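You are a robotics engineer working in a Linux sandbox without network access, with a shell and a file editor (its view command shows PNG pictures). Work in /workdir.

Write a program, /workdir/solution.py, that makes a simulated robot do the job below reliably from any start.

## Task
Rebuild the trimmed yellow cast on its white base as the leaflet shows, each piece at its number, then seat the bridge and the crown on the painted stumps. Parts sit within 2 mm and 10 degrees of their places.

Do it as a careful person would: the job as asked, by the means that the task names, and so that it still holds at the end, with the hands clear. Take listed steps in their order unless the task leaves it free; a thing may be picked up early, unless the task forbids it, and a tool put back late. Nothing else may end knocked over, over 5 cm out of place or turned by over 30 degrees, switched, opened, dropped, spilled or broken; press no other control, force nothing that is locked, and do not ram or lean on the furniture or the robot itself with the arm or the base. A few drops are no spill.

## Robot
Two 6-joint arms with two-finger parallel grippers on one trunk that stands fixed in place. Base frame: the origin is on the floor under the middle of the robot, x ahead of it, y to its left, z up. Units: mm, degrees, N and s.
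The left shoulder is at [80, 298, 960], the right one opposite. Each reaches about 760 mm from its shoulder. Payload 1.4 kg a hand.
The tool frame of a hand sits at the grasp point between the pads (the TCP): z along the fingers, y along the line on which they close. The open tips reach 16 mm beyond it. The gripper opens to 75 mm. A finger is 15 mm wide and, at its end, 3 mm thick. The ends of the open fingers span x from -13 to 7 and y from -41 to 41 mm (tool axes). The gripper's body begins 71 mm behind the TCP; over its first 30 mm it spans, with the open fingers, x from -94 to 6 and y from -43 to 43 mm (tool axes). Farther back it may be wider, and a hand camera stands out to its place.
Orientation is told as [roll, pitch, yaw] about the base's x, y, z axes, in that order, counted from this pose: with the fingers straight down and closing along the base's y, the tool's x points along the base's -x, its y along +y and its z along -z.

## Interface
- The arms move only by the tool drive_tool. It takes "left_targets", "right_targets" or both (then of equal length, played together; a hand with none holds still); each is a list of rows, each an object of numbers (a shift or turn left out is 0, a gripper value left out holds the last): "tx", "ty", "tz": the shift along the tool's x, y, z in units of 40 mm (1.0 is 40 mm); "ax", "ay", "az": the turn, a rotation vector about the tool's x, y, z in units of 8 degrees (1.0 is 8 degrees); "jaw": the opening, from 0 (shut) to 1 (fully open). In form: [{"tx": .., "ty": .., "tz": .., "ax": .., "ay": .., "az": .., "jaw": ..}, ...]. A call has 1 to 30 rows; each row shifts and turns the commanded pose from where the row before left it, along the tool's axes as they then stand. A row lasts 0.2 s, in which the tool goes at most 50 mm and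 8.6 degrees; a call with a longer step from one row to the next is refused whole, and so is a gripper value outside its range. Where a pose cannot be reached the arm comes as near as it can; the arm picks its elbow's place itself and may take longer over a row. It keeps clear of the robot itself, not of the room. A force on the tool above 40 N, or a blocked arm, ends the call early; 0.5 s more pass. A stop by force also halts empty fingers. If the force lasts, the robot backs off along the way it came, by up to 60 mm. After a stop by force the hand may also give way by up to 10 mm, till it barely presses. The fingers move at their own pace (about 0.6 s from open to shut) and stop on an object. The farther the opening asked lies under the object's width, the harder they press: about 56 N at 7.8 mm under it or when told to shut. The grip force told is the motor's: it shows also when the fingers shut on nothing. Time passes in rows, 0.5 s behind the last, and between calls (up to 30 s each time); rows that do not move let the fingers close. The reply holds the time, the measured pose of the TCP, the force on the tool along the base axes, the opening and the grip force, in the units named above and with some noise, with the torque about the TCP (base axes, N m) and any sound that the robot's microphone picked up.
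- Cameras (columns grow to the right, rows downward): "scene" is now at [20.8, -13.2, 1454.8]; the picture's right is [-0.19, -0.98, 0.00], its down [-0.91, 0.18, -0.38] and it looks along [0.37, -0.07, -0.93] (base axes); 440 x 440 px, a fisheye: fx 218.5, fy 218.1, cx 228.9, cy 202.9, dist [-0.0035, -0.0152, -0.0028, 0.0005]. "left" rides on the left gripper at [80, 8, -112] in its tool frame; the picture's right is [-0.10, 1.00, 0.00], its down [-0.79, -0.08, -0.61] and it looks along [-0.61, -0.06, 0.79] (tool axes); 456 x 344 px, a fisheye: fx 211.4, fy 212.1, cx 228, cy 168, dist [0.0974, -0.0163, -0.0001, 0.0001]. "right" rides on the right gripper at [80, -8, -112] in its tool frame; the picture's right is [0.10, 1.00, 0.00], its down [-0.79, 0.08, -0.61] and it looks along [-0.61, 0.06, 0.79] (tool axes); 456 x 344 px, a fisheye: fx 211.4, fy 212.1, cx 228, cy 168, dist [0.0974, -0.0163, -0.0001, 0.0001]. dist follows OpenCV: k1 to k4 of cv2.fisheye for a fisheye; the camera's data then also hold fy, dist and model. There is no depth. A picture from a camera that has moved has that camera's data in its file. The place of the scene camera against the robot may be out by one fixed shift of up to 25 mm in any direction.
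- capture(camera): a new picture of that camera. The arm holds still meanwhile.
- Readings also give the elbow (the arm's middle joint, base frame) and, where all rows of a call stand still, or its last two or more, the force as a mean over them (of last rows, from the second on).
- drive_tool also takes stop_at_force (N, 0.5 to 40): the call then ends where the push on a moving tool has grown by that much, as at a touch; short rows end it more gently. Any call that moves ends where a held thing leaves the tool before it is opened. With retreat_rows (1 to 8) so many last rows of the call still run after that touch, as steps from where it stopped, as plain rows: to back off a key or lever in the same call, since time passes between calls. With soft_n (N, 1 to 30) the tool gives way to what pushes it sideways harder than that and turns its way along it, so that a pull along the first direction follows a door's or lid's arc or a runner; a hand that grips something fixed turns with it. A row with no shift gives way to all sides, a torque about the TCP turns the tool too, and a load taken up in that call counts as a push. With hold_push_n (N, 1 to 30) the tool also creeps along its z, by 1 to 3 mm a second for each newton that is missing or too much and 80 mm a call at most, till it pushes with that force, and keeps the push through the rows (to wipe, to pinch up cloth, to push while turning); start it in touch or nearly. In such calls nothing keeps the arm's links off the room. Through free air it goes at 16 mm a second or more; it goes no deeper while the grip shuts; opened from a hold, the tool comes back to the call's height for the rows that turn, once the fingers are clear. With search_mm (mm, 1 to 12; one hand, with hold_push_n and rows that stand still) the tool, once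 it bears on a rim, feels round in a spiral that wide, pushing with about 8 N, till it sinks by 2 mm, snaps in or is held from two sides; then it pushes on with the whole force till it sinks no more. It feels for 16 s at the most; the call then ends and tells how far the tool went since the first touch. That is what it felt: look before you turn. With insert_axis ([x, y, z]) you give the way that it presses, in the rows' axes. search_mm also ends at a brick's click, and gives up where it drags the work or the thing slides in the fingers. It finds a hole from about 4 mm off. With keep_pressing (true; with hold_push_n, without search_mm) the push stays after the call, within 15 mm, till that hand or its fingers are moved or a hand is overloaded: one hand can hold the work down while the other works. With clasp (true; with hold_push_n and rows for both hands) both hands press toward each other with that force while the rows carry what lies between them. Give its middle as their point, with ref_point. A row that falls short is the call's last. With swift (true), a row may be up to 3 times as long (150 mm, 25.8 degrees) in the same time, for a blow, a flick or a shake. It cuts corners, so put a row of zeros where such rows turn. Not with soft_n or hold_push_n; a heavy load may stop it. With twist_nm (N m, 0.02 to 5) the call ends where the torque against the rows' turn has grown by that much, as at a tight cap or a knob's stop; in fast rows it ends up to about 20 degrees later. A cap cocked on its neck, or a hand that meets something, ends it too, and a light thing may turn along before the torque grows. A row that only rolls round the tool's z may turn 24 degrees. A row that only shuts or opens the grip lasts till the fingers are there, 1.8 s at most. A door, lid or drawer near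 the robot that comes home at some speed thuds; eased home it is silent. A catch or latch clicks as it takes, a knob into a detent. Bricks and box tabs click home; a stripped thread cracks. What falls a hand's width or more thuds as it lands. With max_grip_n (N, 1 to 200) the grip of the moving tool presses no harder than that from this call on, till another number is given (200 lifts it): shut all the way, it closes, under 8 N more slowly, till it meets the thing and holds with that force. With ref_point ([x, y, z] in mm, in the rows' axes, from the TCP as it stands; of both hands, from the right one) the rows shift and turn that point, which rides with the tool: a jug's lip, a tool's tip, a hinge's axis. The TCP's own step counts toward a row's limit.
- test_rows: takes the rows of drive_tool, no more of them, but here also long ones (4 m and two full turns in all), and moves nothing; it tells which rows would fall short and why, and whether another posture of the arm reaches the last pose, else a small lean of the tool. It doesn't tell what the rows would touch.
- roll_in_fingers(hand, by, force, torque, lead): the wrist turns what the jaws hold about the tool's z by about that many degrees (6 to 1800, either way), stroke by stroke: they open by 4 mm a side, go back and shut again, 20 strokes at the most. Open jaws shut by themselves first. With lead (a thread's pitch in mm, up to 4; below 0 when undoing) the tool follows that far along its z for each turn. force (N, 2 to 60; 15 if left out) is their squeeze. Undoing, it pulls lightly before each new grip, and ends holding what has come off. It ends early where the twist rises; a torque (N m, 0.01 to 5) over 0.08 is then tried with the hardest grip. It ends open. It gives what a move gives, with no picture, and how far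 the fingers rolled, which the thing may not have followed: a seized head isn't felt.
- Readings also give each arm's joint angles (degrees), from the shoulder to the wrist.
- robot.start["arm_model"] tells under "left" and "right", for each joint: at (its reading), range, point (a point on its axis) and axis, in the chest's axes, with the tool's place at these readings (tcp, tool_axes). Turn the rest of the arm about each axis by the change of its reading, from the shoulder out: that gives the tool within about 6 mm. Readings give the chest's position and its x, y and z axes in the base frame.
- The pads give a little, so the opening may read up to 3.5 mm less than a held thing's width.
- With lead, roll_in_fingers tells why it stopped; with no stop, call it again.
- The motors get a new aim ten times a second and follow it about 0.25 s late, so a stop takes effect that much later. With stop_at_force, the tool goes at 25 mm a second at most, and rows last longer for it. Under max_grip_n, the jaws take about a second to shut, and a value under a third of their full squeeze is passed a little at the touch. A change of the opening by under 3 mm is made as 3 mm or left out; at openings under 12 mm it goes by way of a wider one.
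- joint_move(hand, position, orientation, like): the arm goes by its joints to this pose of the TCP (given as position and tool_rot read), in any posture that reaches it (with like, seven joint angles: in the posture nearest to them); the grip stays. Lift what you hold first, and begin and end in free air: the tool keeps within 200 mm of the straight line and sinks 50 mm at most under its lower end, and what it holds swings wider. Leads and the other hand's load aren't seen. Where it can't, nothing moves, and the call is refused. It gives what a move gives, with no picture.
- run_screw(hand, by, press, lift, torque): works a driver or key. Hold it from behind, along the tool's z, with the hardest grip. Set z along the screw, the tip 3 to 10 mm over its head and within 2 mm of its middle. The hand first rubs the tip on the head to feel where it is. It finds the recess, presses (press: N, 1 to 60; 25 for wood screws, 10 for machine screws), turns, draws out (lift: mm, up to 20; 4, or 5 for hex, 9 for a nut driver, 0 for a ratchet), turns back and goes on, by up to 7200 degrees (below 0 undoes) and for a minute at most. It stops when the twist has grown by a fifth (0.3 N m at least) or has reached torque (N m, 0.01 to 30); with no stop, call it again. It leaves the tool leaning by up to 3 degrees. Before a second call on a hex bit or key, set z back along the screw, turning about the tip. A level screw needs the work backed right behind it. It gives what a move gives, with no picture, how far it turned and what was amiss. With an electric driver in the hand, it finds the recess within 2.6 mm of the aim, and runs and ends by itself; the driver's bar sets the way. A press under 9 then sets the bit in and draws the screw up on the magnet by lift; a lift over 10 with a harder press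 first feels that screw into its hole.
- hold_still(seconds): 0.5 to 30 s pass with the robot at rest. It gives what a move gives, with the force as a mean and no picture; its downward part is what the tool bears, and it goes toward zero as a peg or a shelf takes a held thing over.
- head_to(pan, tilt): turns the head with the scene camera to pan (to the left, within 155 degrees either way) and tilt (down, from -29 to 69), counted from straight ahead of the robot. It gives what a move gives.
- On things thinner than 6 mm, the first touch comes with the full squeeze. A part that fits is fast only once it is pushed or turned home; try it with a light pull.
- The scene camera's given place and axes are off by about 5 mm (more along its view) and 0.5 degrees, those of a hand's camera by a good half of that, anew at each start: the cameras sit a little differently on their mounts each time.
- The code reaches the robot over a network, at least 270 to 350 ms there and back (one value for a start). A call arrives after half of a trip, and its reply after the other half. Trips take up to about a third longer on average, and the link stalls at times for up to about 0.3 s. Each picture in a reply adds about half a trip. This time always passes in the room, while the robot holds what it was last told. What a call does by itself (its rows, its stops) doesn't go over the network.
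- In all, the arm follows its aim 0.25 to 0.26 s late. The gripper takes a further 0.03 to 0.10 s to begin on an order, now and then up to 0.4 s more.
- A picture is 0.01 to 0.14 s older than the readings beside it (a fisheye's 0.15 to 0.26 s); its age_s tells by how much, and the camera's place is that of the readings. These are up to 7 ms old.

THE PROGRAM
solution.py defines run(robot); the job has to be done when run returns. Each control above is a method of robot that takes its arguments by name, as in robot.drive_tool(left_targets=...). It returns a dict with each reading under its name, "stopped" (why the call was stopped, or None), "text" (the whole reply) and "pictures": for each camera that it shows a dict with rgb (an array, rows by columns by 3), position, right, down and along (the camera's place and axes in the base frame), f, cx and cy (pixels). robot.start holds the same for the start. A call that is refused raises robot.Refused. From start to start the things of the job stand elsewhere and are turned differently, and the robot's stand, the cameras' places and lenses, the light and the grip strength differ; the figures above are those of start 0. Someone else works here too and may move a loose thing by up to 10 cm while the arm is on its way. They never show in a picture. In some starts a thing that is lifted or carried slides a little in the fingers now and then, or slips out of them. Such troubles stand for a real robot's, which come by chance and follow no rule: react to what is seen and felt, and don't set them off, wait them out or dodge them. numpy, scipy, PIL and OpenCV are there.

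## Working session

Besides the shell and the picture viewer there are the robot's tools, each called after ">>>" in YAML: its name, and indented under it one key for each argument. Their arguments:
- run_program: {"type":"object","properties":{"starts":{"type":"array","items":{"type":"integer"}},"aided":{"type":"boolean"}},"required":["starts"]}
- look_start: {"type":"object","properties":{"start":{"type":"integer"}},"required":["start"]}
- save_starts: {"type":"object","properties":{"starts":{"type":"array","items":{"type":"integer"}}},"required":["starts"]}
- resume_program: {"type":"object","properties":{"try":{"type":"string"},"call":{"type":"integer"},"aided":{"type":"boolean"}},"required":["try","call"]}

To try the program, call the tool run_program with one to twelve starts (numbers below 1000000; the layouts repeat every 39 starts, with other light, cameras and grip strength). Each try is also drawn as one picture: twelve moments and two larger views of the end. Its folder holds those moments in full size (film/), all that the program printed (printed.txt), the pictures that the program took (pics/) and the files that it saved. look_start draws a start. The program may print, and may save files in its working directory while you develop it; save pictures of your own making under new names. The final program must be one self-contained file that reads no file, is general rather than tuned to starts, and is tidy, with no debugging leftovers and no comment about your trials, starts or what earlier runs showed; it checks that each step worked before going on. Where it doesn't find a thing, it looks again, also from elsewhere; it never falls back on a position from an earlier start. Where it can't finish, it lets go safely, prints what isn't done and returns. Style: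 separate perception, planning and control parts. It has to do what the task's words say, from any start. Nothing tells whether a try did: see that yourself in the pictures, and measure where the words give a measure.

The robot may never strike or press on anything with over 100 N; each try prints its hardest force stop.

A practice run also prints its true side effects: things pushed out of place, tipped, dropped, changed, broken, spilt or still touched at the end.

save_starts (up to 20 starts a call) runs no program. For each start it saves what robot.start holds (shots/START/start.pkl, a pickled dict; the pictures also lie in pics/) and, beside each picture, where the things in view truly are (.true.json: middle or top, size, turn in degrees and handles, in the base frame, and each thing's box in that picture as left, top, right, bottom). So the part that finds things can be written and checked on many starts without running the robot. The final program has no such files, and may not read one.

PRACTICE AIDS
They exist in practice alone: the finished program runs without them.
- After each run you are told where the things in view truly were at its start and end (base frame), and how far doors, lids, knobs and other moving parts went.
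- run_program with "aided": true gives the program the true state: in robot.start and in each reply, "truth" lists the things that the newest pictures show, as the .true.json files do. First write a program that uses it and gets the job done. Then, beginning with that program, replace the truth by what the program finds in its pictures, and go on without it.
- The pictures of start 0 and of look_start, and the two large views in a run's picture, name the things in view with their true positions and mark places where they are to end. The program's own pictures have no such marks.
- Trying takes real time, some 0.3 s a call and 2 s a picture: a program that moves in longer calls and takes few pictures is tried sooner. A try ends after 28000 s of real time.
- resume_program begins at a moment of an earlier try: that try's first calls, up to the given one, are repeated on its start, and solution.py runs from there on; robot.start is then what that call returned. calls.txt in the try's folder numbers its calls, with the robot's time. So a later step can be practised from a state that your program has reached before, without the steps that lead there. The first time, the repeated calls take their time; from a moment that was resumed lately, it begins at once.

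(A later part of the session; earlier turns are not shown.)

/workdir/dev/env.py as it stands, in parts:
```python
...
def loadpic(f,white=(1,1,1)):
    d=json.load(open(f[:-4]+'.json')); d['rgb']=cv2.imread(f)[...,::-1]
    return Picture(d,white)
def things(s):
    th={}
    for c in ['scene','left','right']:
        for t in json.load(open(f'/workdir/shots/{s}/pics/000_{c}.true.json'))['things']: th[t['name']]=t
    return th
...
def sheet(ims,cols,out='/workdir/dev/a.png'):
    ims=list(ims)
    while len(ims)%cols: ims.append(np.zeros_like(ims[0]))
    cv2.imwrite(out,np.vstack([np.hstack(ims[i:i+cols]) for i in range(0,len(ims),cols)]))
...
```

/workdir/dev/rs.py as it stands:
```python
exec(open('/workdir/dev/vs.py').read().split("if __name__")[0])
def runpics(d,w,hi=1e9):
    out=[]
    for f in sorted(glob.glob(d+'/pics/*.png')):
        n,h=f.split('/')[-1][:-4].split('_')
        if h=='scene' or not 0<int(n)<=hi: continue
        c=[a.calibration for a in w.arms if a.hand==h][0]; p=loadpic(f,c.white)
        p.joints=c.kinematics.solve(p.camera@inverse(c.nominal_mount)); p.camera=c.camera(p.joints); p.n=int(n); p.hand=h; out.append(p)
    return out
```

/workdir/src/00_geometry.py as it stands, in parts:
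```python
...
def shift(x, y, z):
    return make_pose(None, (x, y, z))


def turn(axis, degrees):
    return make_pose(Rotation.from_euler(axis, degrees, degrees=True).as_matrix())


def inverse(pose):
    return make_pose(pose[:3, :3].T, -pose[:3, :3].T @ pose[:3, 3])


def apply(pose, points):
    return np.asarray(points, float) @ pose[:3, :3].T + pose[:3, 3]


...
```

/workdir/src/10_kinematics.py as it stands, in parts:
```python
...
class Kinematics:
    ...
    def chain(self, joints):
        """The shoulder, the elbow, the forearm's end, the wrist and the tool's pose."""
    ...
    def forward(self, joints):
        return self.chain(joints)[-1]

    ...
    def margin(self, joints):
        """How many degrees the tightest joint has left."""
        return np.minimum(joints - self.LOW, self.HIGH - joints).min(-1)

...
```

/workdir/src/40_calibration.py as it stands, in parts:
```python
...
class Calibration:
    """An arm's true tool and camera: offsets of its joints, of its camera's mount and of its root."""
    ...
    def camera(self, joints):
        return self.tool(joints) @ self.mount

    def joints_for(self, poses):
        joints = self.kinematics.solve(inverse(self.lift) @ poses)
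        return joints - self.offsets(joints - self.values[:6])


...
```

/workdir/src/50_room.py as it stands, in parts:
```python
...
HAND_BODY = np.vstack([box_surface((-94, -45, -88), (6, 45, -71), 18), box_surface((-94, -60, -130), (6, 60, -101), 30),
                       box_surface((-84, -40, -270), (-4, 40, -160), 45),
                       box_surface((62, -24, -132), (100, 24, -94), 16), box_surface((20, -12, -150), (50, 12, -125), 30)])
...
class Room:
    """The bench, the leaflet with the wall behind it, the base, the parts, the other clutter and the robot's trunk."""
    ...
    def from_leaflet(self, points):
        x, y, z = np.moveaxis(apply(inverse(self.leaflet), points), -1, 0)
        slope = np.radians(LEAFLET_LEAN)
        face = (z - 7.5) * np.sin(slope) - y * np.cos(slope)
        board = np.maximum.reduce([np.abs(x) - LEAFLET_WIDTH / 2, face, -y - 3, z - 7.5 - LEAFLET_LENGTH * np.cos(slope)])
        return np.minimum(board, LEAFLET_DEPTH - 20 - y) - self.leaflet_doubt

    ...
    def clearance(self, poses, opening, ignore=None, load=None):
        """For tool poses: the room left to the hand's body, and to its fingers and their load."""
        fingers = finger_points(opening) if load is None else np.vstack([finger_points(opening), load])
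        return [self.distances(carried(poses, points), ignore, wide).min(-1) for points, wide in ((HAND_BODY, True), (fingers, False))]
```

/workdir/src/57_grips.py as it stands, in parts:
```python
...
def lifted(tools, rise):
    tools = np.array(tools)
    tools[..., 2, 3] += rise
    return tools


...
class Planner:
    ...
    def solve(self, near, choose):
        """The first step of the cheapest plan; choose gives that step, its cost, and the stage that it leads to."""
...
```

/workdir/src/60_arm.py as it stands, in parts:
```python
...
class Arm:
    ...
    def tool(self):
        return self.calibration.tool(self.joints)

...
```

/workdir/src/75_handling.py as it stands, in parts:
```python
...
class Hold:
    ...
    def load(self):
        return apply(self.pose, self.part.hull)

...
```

>>> run_program:
  starts: [0,4]
  aided: true

```text
start 0: the program ran to its end; ended at 160 s after 52 calls; force stops 0; side effects: none; picture: runs/025_start0/film.png
truly, at the start (base frame, mm): white cast base middle [465.0, 83.0, 767.0], turned -34.0 degrees; gap piece middle [518.0, 201.0, 751.0], turned -60.0 degrees; blue die middle [478.0, 254.0, 754.0], turned 89.0 degrees; short front piece middle [363.0, 137.0, 760.0], turned -41.0 degrees; long front piece middle [358.0, 9.0, 755.0], turned 125.0 degrees; green die middle [274.0, 50.0, 754.0], turned 173.0 degrees; molar piece middle [435.0, -38.0, 745.0], turned 65.0 degrees; porcelain bridge middle [412.0, 196.0, 766.0], turned -41.0 degrees; wooden die rack middle [362.0, 137.0, 753.0], turned -41.0 degrees; wooden die rack middle [589.0, 34.0, 753.0], turned -46.0 degrees; bur stand middle [603.0, -130.0, 751.0], turned -45.0 degrees; cast leaflet middle [703.0, 215.0, 873.0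], turned -45.0 degrees; black sanding drum middle [669.0, -25.0, 767.0], turned -45.0 degrees
truly, at the end (base frame, mm): white cast base middle [465.0, 83.0, 767.0], turned -34.0 degrees; red die middle [543.0, 130.0, 754.0], turned -10.0 degrees; gap piece middle [518.0, 201.0, 751.0], turned -60.0 degrees; blue die middle [478.0, 254.0, 754.0], turned 89.0 degrees; short front piece middle [363.0, 137.0, 760.0], turned -41.0 degrees; long front piece middle [358.0, 9.0, 755.0], turned 125.0 degrees; molar piece middle [435.0, -38.0, 745.0], turned 65.0 degrees; porcelain bridge middle [412.0, 196.0, 766.0], turned -41.0 degrees; porcelain crown middle [616.0, 60.0, 766.0], turned -46.0 degrees; wooden die rack middle [362.0, 137.0, 753.0], turned -41.0 degrees; wooden die rack middle [589.0, 34.0, 753.0], turned -46.0 degrees; cast leaflet middle [703.0, 215.0, 873.0], turned -45.0 degrees; blue polishing lens middle [650.0, -6.0, 764.0], turned -45.0 degrees; black sanding drum middle [669.0, -25.0, 767.0], turned -45.0 degrees
50 SHORT he arm can: row 4 (row 4: the arm would meet the other arm; short by 10.0 mm and 2.0 degrees)
right joints allow a turn about the tool's z of: [130.0, 0.0]
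ches
el
    arm.glide(waypoints, 38 if load is None else 24, rest=2)
    ~~~~~~~~~^^^^^^^^^^^^^^^^^^^^^^^^^^^^^^^^^^^^^^^^^^^^^^^
  File "solution.py", line 1775, in glide
    self.reset_command()
    ~~~~~~~~~~~~~~~~~~^^
  File "solution.py", line 1721, in reset_command
    self._read(self.robot.joint_move(hand=self.hand, position=command[:3, 3].tolist(), orientation=angles.tolist()))
               ~~~~~~~~~~~~~~~~~~~~~^^^^^^^^^^^^^^^^^^^^^^^^^^^^^^^^^^^^^^^^^^^^^^^^^^^^^^^^^^^^^^^^^^^^^^^^^^^^^^^
  File "solution.py", line 2460, in call
    self.n+=1; self.last=getattr(self.r,name)(**k); return self.last
                         ~~~~~~~~~~~~~~~~~~~~^^^^^
           ~~~~~~~~~~~~^^
Refused: it found no way there; nothing moved

52 cpu 23

start 4: the program ran to its end; ended at 330 s after 114 calls; force stops 0; side effects: none; picture: runs/025_start4/film.png
truly, at the start (base frame, mm): white cast base middle [463.0, 97.0, 767.0], turned -54.0 degrees; red die middle [631.0, 73.0, 754.0], turned -141.0 degrees; gap piece middle [580.0, 115.0, 751.0], turned -67.0 degrees; short front piece middle [364.0, 153.0, 760.0], turned -43.0 degrees; long front piece middle [509.0, -133.0, 755.0], turned -120.0 degrees; green die middle [328.0, 43.0, 754.0], turned 167.0 degrees; molar piece middle [557.0, -181.0, 745.0], turned -16.0 degrees; porcelain bridge middle [414.0, 210.0, 766.0], turned -43.0 degrees; wooden die rack middle [363.0, 152.0, 753.0], turned -43.0 degrees; cast leaflet middle [671.0, 234.0, 873.0], turned -38.0 degrees; wooden die rack middle [528.0, -25.0, 753.0], turned -50.0 degrees
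truly, at the end (base frame, mm): white cast base middle [463.0, 97.0, 767.0], turned -54.0 degrees; short front piece middle [364.0, 153.0, 760.0], turned -43.0 degrees; long front piece middle [509.0, -133.0, 755.0], turned -120.0 degrees; green die middle [328.0, 43.0, 754.0], turned 167.0 degrees; molar piece middle [557.0, -181.0, 745.0], turned -16.0 degrees; porcelain bridge middle [414.0, 210.0, 766.0], turned -43.0 degrees; porcelain crown middle [557.0, 0.0, 766.0], turned -50.0 degrees; wooden die rack middle [363.0, 152.0, 753.0], turned -43.0 degrees
CK 0 108
108 [('gap p', 1.46, 0, ''), ('blue ', 1.19, 0, ''), ('short', 1.47, 0, 'R'), ('red d', 1.31, 0, ''), ('green', 1.29, 0, ''), ('long ', 1.47, 0, ''), ('molar', 1.28, 90, ''), ('crown', 0.91, 0, 'R'), ('bridg', 1.11, 0, 'R')]
Trouble: no clear way for the left arm
Trouble: no clear way for the left arm
Trouble: no clear way for the left arm
Trouble: no clear way for the left arm
Trouble: no clear way for the left arm
Trouble: no clear way for the left arm
Traceback (most recent call last):
  File "solution.py", line 2488, in run
    w.place(part); checkpoint(str(k+1),w)
    ~~~~~~~^^^^^^
  File "solution.py", line 2444, in place
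    raise Trouble("the %s could not be seated" % part.name)
<run_path>.Trouble: the red die could not be seated

114 cpu 52
```

```bash
cd /workdir && tail -12 runs/025_start0/calls.txt; cat > dev/t.py <<'E'
exec(open('/workdir/dev/rs.py').read())
L=pickle.load(open('runs/025_start4/log.pkl','rb'))
e=[e for e in L if e['kind']=='noway'][0]; cal,room,start,goal,opening,load=pickle.loads(e['state'])
print(e['call'],start,goal,opening)
for q in(start,goal):
    T=cal.tool(q); print(T[:3,3],cal.kinematics.margin(q),room.clearance(T,opening))
    for r in (22,45,80): print('  ',r,room.clearance(lifted(T,r),opening),cal.kinematics.margin(cal.joints_for(lifted(T,r))))
for f in sorted(glob.glob('runs/025_start0/pics/*json'))[-9:]:
    if 'true' in f: continue
    d=json.load(open(f)); h=f.split('_')[-1][:-5]; p=loadpic(f[:-5]+'.png'); c=Calibration(h); q=c.kinematics.solve(p.camera@inverse(c.nominal_mount)); print(f[-14:],q.round(),[x.round() for x in c.kinematics.chain(q)[1:4]],c.tool(q)[:3,3].round())
E
python dev/t.py
```

```text
40 122.4 s capture
41 131.1 s drive_tool
42 133.0 s drive_tool
43 133.3 s capture
44 141.7 s drive_tool
45 142.2 s capture
46 146.7 s drive_tool
47 147.1 s capture
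48 156.6 s drive_tool
49 156.9 s capture
50 159.1 s drive_tool
51 159.5 s capture
108 [ -5.74 -15.72 110.29  85.13  90.    -5.58] [  5.07  25.32 129.09 -18.12  67.1    0.51] 0.0
[ 211.14  321.7  1011.02] -0.13463139604787955 [np.float64(160.09111101559006), np.float64(74.77852603702638)]
   22 [np.float64(178.6871594955145), np.float64(96.7785260370265)] -4.921438131727342
   45 [np.float64(178.6871594955145), np.float64(119.7785260370265)] -9.959365473927775
   80 [np.float64(178.6871594955145), np.float64(154.7785260370265)] -17.83578509076321
[470.31 198.51 810.61] 40.91399772782853 [np.float64(47.76657968441248), np.float64(33.183622407603366)]
   22 [np.float64(63.98118950820911), np.float64(39.62339026234116)] 42.15624058249952
   45 [np.float64(75.48118950820911), np.float64(45.73359294512818)] 43.92686121524747
   80 [np.float64(92.98118950820911), np.float64(80.73359294512818)] 47.50737086000683
043_right.json [45. 56. 54. 36. 86. -7.] [array([ 230., -132., 1108.]), array([ 408.,   44., 1080.]), array([ 438.,   74., 1019.])] [472. 118. 855.]
046_right.json [ 50.  55.  55.  59. 129. 107.] [array([ 214., -120., 1111.]), array([ 376.,   71., 1082.]), array([ 385.,   81., 1009.])] [465.  65. 856.]
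050_right.json [  39.   51.   64.   54.   53. -104.] [array([ 235., -159., 1126.]), array([ 429.,   -4., 1078.]), array([ 440.,    5., 1006.])] [430.  82. 851.]
054_right.json [33. 51. 70. 36. 87. 81.] [array([ 250., -178., 1126.]), array([ 453.,  -48., 1053.]), array([477., -32., 985.])] [497.  43. 831.]
058_right.json [ 52.  45.  77.  32.  84. -77.] [array([ 187., -137., 1147.]), array([ 334.,   52., 1068.]), array([ 354.,   77., 1002.])] [413. 114. 844.]
061_right.json [ 48.  66.  35.  56. 117.  50.] [array([ 235., -107., 1069.]), array([ 404.,   80., 1082.]), array([ 424.,  101., 1014.])] [481.  98. 849.]
063_right.json [41. 45. 78. 17. 98. 39.] [array([ 216., -165., 1147.]), array([ 396.,   -8., 1067.]), array([ 432.,   23., 1011.])] [490.  81. 859.]
066_right.json [66. 48. 67. 41. 88. -7.] [array([ 148., -104., 1138.]), array([ 249.,  122., 1089.]), array([ 261.,  149., 1021.])] [269. 174. 850.]
068_right.json [ 67.  65.  40.  40.  96. -14.] [array([ 161.,  -62., 1073.]), array([ 260.,  170., 1072.]), array([ 277.,  209., 1012.])] [325. 252. 850.]
```

View /workdir/runs/025_start0/film/11_160s.png

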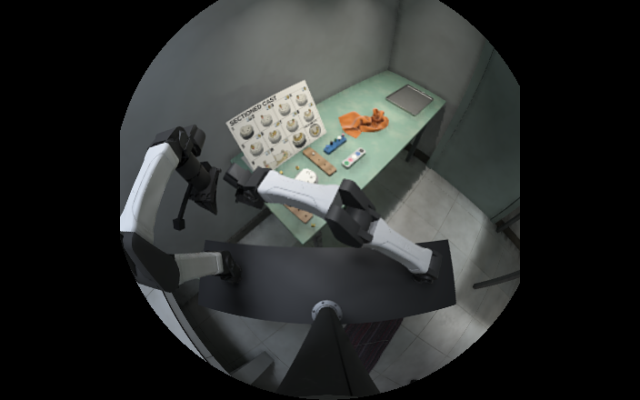

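```bash
cd /workdir && cat > dev/t.py <<'E'
exec(open('/workdir/dev/env.py').read())
P=np.array([-55,-10,116,66,90,0.]); 
for h in('left','right'):
    K=Kinematics(h); print([x.round() for x in K.chain(P)[:4]],K.forward(P)[:3,3].round()); B=apply(K.forward(P),HAND_BODY); print(B.min(0),B.max(0))
for s in range(20):
    th=things(s); L=th.get('cast leaflet'); st=pickle.load(open(f'shots/{s}/start.pkl','rb'))
    row=[np.round(st[h+'_position']) for h in('left','right')]
    if L:
        r=Room(); r.leaflet=shift(*L['centre'][:2],740)@turn('z',L['yaw'])@shift(0,-96,0); r.leaflet_doubt=0
        row+=[L['yaw']]+[r.from_leaflet(apply(Kinematics(h).forward(P),HAND_BODY)).min().round() for h in('left','right')]
    print(s,row)
ims=[cv2.imread(f'shots/{s}/pics/000_scene.png') for s in range(20)]
sheet([cv2.resize(i,(300,300),interpolation=cv2.INTER_AREA) for i in ims],5)
E
python dev/t.py | sed 's/array//g; s/np.float64//g; s/  */ /g'
```

```text
[([ 71., 316., 960.]), ([ 45., 279., 1220.]), ([ 190., 485., 1210.]), ([ 196., 494., 1137.])] [184. 477. 966.]
[ 96.94 367.07 1035.52] [ 278.41 576.15 1245.11]
[([ 71., -316., 960.]), ([ 45., -279., 1220.]), ([ 190., -485., 1210.]), ([ 196., -494., 1137.])] [ 184. -477. 966.]
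[ 96.94 -576.15 1035.52] [ 278.41 -367.07 1245.11]
0 [([285., 271., 976.]), ([266., -55., 978.]), -45.0, (169.0), (762.0)]
1 [([314., 113., 978.]), ([ 248., -480., 977.]), -48.0, (78.0), (654.0)]
2 [([ 306., 131., 1012.]), ([ 315., -100., 978.]), -50.0, (116.0), (665.0)]
3 [([305., 134., 978.]), ([ 266., -459., 976.]), -44.0, (126.0), (734.0)]
4 [([301., 254., 978.]), ([ 298., -404., 974.]), -38.0, (100.0), (762.0)]
5 [([330., 342., 978.]), ([ 307., -386., 975.]), -44.0, (128.0), (736.0)]
6 [([335., 212., 978.]), ([ 294., -412., 974.]), -45.0, (131.0), (729.0)]
7 [([ 277., 186., 1014.]), ([ 278., -440., 976.])]
8 [([335., 210., 978.]), ([ 296., -413., 976.]), -46.0, (195.0), (774.0)]
9 [([307., 135., 978.]), ([ 355., -241., 978.]), -44.0, (-3.0), (622.0)]
10 [([295., 156., 978.]), ([ 300., -146., 979.]), -40.0, (19.0), (678.0)]
11 [([293., 262., 977.]), ([ 302., -397., 979.])]
12 [([298., 148., 978.]), ([ 256., -470., 976.]), -50.0, (93.0), (646.0)]
13 [([ 266., 200., 1034.]), ([ 293., -416., 976.])]
14 [([304., 133., 979.]), ([ 308., -126., 978.]), -51.0, (118.0), (657.0)]
15 [([307., 129., 979.]), ([ 302., -135., 1014.]), -43.0, (107.0), (727.0)]
16 [([269., 55., 979.]), ([ 290., -159., 1029.])]
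17 [([ 252., 104., 1022.]), ([ 296., -154., 978.])]
18 [([344., 197., 977.]), ([ 290., -416., 977.]), -49.0, (147.0), (703.0)]
19 [([314., 110., 979.]), ([ 248., -481., 1002.]), -37.0, (-30.0), (657.0)]
```

View /workdir/dev/a.png

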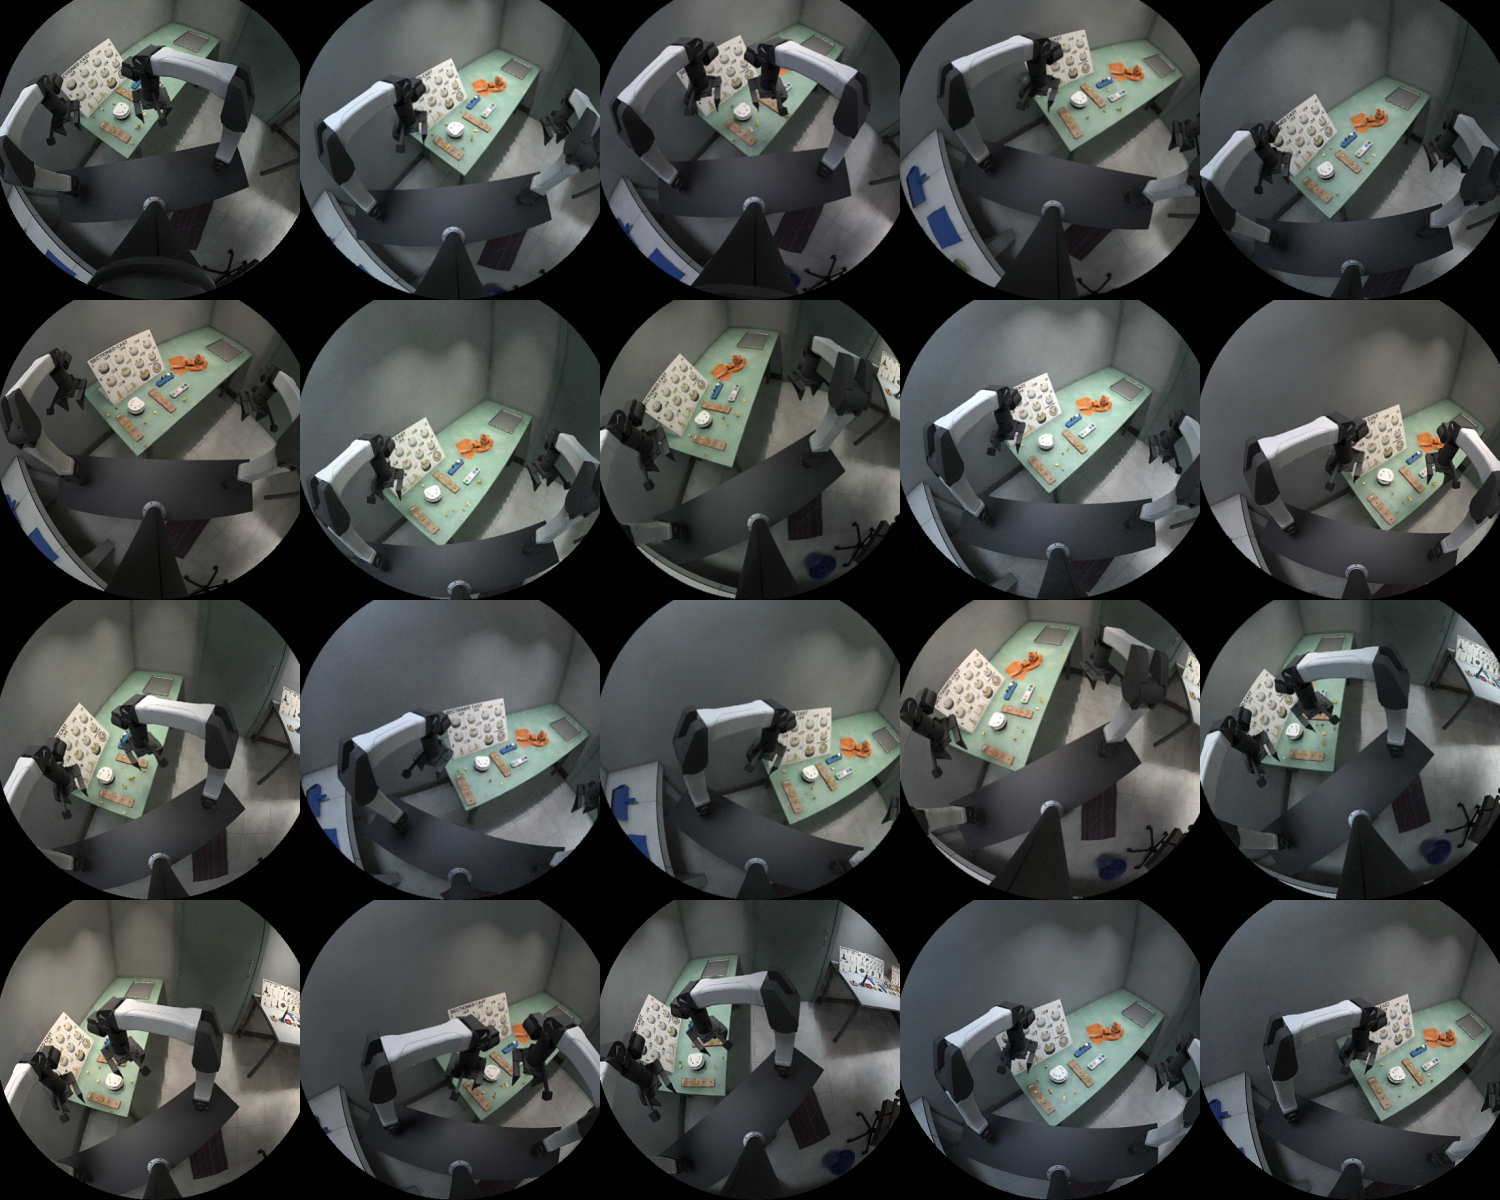

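```bash
cd /workdir && wc -l src/*.py dev/*.py && cat src/00_geometry.py src/10_kinematics.py
```

```text
   152 src/00_geometry.py
    78 src/10_kinematics.py
   236 src/20_models.py
   266 src/30_tracking.py
    94 src/35_finding.py
    91 src/40_calibration.py
   263 src/45_survey.py
    45 src/47_following.py
   105 src/50_room.py
    98 src/55_routes.py
   243 src/57_grips.py
   196 src/60_arm.py
   213 src/70_job.py
   309 src/75_handling.py
    55 src/80_run.py
    22 dev/arm_fit.py
    39 dev/arm_fit2.py
    21 dev/arm_fit3.py
    34 dev/arm_fit4.py
    76 dev/base_fit.py
    23 dev/cal2.py
    27 dev/cal3.py
    15 dev/crop.py
     8 dev/ed.py
    52 dev/env.py
    21 dev/ex.py
    20 dev/exp_a.py
    29 dev/exp_b.py
    72 dev/exp_c.py
    58 dev/exp_cal.py
    17 dev/exp_d.py
    38 dev/exp_e.py
    19 dev/exp_f.py
    26 dev/exp_fr.py
    47 dev/exp_rep.py
    13 dev/exp_run.py
     8 dev/exp_s.py
    20 dev/exp_t.py
    34 dev/fit2.py
    40 dev/fit3.py
    22 dev/fr_an.py
    33 dev/harness.py
    63 dev/lib0.py
    11 dev/mk.py
    14 dev/mont.py
    70 dev/pm.py
    48 dev/reach.py
     9 dev/rs.py
    20 dev/sv.py
    13 dev/t.py
    14 dev/t2.py
    12 dev/t_cal.py
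    12 dev/t_g.py
    17 dev/t_id.py
    17 dev/t_p2.py
    19 dev/t_plan.py
    15 dev/t_reach.py
    14 dev/t_seat.py
    10 dev/tab.py
    17 dev/tr.py
    26 dev/vis0.py
    22 dev/vs.py
    56 dev/xlib.py
  3777 total
import functools
import itertools
from dataclasses import dataclass, field, replace

import cv2
import numpy as np
from scipy import ndimage
from scipy.optimize import least_squares
from scipy.spatial import ConvexHull
from scipy.spatial.transform import Rotation


class Trouble(Exception):
    """A step that did not work."""


class BaseMoved(Trouble):
    """The base is not seen where it was."""


# ======================================================================================
# Geometry. A pose is a 4 x 4 matrix; lengths are in mm.
# ======================================================================================

def make_pose(axes=None, origin=(0, 0, 0)):
    pose = np.eye(4)
    if axes is not None:
        pose[:3, :3] = axes
    pose[:3, 3] = origin
    return pose


def shift(x, y, z):
    return make_pose(None, (x, y, z))


def turn(axis, degrees):
    return make_pose(Rotation.from_euler(axis, degrees, degrees=True).as_matrix())


def inverse(pose):
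    return make_pose(pose[:3, :3].T, -pose[:3, :3].T @ pose[:3, 3])


def apply(pose, points):
    return np.asarray(points, float) @ pose[:3, :3].T + pose[:3, 3]


def from_twist(twist):
    """The pose with that shift (mm) and rotation vector (radians)."""
    return make_pose(cv2.Rodrigues(np.array(twist[3:], float))[0], twist[:3])


def to_twist(pose):
    return np.r_[pose[:3, 3], Rotation.from_matrix(pose[:3, :3]).as_rotvec()]


def between(a, b, fraction):
    return a @ from_twist(to_twist(inverse(a) @ b) * fraction)


def separation(a, b):
    """The distance (mm) and the angle (degrees) between two poses."""
    twist = to_twist(inverse(a) @ b)
    return np.linalg.norm(twist[:3]), np.degrees(np.linalg.norm(twist[3:]))


def unit(vectors):
    vectors = np.asarray(vectors, float)
    return vectors / (np.linalg.norm(vectors, axis=-1, keepdims=True) + 1e-12)


def heading(pose):
    return np.degrees(np.arctan2(pose[1, 0], pose[0, 0]))


def lean(pose):
    """The angle between a pose's z axis and the vertical, in degrees."""
    return np.degrees(np.arccos(np.clip(pose[2, 2], -1, 1)))


class Shape:
    """A rigid thing: a union of convex parts, with points sampled along its edges.

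    parts are (points, material); marks are (outline, normal, material), for the patches
    that lie in a face, with their outline running anticlockwise about the normal.
    """

    def __init__(self, parts, marks=(), spacing=0.9):
        self.parts = [np.asarray(points, float) for points, _ in parts]
        self.materials = [material for _, material in parts]
        self.marks = [(np.asarray(o, float), np.asarray(n, float), m) for o, n, m in marks]
        self.corners = np.vstack(self.parts + [outline for outline, _, _ in self.marks])
        self.planes, self.spheres, edges, first = [], [], [], 0
        for points, material in zip(self.parts, self.materials):
            hull = ConvexHull(points)
            self.planes.append(np.unique(hull.equations.round(5), axis=0))
            middle = (points.min(0) + points.max(0)) / 2
            self.spheres.append((middle, np.linalg.norm(points - middle, axis=1).max()))
            for face, (triangle, others) in enumerate(zip(hull.simplices, hull.neighbors)):
                for k, other in enumerate(others):
                    n1, n2 = hull.equations[face, :3], hull.equations[other, :3]
                    if other > face and n1 @ n2 < 0.9995:
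                        i, j = np.delete(triangle, k) + first
                        edges.append((i, j, n1, n2, material, len(self.planes) - 1))
            first += len(points)
        for outline, normal, material in self.marks:
            for k in range(len(outline)):
                edges.append((first + k, first + (k + 1) % len(outline), normal, normal, material, -1))
            first += len(outline)
        self._sample(edges, spacing)

    def _sample(self, edges, spacing):
        rows = []
        for i, j, *rest in edges:
            length = np.linalg.norm(self.corners[j] - self.corners[i])
            count = max(1, round(length / spacing))
            rows += [(i, j, (k + 0.5) / count, length / count, *rest) for k in range(count)]
        i, j, fraction, length, n1, n2, material, part = map(np.array, zip(*rows))
        points = self.corners[i] + fraction[:, None] * (self.corners[j] - self.corners[i])

        def buried(offsets):
            inside = [((points + 0.03 * offsets) @ planes[:, :3].T + planes[:, 3]).max(1) < 0 for planes in self.planes]
            return np.any([mask & (part != index) for index, mask in enumerate(inside)], 0) & (part >= 0)

        keep = ~buried(unit(n1 + n2))
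        n1, n2 = (np.where(buried(a - b)[:, None], unit(b + 0.2 * a), a) for a, b in ((n1, n2), (n2, n1)))
        rounded = np.array([len(corners) > 16 for corners in self.parts])[part]
        self.sharp = (((n1 * n2).sum(1) < 0.85) & ~rounded & (material != "black"))[keep]
        self.ends, self.fraction = np.c_[i, j][keep], fraction[keep]
        self.points, self.length = points[keep], length[keep]
        self.tangent = unit(self.corners[j] - self.corners[i])[keep]
        self.to_corner = (np.minimum(fraction, 1 - fraction)
                          * np.linalg.norm(self.corners[j] - self.corners[i], axis=1))[keep]
        self.n1, self.n2, self.material, self.part = n1[keep], n2[keep], material[keep], part[keep]

    def cast(self, origin, directions):
        """For unit rays in the shape's frame: the distance to the first part met, and that part."""
        nearest = np.full(len(directions), np.inf)
        which = np.full(len(directions), -1)
        for index, (planes, (middle, radius)) in enumerate(zip(self.planes, self.spheres)):
            offset = middle - origin
            near = np.flatnonzero(offset @ offset - (directions @ offset) ** 2 < radius ** 2)
            if not len(near):
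                continue
            slope = directions[near] @ planes[:, :3].T
            crossing = -(planes[:, :3] @ origin + planes[:, 3]) / np.where(slope == 0, 1e-12, slope)
            enter = np.where(slope < 0, crossing, -np.inf).max(1)
            leave = np.where(slope >= 0, crossing, np.inf).min(1)
            hit = (enter < leave) & (enter > 0) & (enter < nearest[near])
            nearest[near[hit]], which[near[hit]] = enter[hit], index
        return nearest, which


# ======================================================================================
# The arms: six joints, in degrees, from the shoulder out.
# ======================================================================================

FINGERS_DOWN = make_pose(np.diag([-1.0, 1.0, -1.0]))


def rotations(axis, radians):
    """A stack of rotation matrices about the x (0), y (1) or z (2) axis."""
    i, j = (axis + 1) % 3, (axis + 2) % 3
    stack = np.zeros(np.shape(radians) + (3, 3))
    stack[..., axis, axis] = 1
    stack[..., i, i] = stack[..., j, j] = np.cos(radians)
    stack[..., j, i] = np.sin(radians)
    stack[..., i, j] = -stack[..., j, i]
    return stack


class Kinematics:
    UPPER_ARM, FOREARM, ELBOW_OFFSET, WRIST, SHOULDER_OFFSET = 264.0, 245.0, 60.0, 74.0, 20.0
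    WRIST_TO_TOOL = np.array([44.0, 0.0, 166.3])
    LOW = np.array([-140.0, -80.0, 22.0, -85.0, 6.0, -115.0])
    HIGH = np.array([165.0, 112.0, 170.0, 85.0, 174.0, 115.0])

    def __init__(self, hand):
        self.side = 1.0 if hand == "right" else -1.0
        self.root = np.array([60.0, -300.0 * self.side, 960.0])

    def chain(self, joints):
        """The shoulder, the elbow, the forearm's end, the wrist and the tool's pose."""
        q = np.radians(np.moveaxis(np.asarray(joints, float), -1, 0))
        swing = rotations(2, self.side * q[0])
        fore = q[1] + q[2] - np.pi / 2
        hand = swing @ rotations(1, fore + q[3] - np.pi / 2)
        shoulder = self.root + swing @ [self.SHOULDER_OFFSET, 0, 0]
        elbow = shoulder + swing @ rotations(1, q[1]) @ [0, 0, self.UPPER_ARM]
        end = elbow + swing @ rotations(1, fore) @ [self.FOREARM, 0, self.ELBOW_OFFSET]
        wrist = end + hand @ [0, 0, -self.WRIST]
        pose = np.zeros(wrist.shape[:-1] + (4, 4))
        pose[..., :3, :3] = (hand @ rotations(0, -self.side * (q[4] - np.pi / 2))
                             @ rotations(2, -self.side * q[5]) @ FINGERS_DOWN[:3, :3])
        pose[..., :3, 3] = wrist + pose[..., :3, :3] @ self.WRIST_TO_TOOL
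        pose[..., 3, 3] = 1
        return shoulder, elbow, end, wrist, pose

    def forward(self, joints):
        return self.chain(joints)[-1]

    def solve(self, poses):
        """The joints for tool poses; out of reach, the elbow's angle is under its limit."""
        axes = poses[..., :3, :3]
        wrist = poses[..., :3, 3] - axes @ self.WRIST_TO_TOOL - self.root
        swing = np.arctan2(wrist[..., 1], wrist[..., 0])
        local = rotations(2, -swing) @ axes @ FINGERS_DOWN[:3, :3]
        pitch = np.arctan2(local[..., 0, 2], local[..., 2, 2])
        roll = -np.arcsin(np.clip(local[..., 1, 2], -1, 1))
        spin = np.arctan2(local[..., 1, 0], local[..., 1, 1])
        out = np.hypot(wrist[..., 0], wrist[..., 1]) - self.SHOULDER_OFFSET + self.WRIST * np.sin(pitch)
        up = wrist[..., 2] + self.WRIST * np.cos(pitch)
        upper, fore = self.UPPER_ARM, np.hypot(self.FOREARM, self.ELBOW_OFFSET)
        bend = np.arccos(np.clip((out ** 2 + up ** 2 - upper ** 2 - fore ** 2) / (2 * upper * fore), -1, 1))
        lift = np.arctan2(out, up) - np.arctan2(fore * np.sin(bend), upper + fore * np.cos(bend))
        elbow = bend + np.arctan2(self.ELBOW_OFFSET, self.FOREARM)
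        return np.degrees(np.stack([self.side * swing, lift, elbow, pitch - lift - elbow + np.pi,
                                    np.pi / 2 - self.side * roll, -self.side * spin], -1))

    def margin(self, joints):
        """How many degrees the tightest joint has left."""
        return np.minimum(joints - self.LOW, self.HIGH - joints).min(-1)

    def jacobian(self, joints, tool_point=(0, 0, 0)):
        """The shift (mm) of a point of the tool and its turn (degrees) for a degree of each joint."""
        poses = self.forward(joints + np.vstack([np.zeros(6), 0.01 * np.eye(6)]))
        points = poses[:, :3, :3] @ np.asarray(tool_point, float) + poses[:, :3, 3]
        turns = Rotation.from_matrix(poses[1:, :3, :3] @ poses[0, :3, :3].T).as_rotvec(degrees=True)
        return np.c_[points[1:] - points[0], turns].T / 0.01
```

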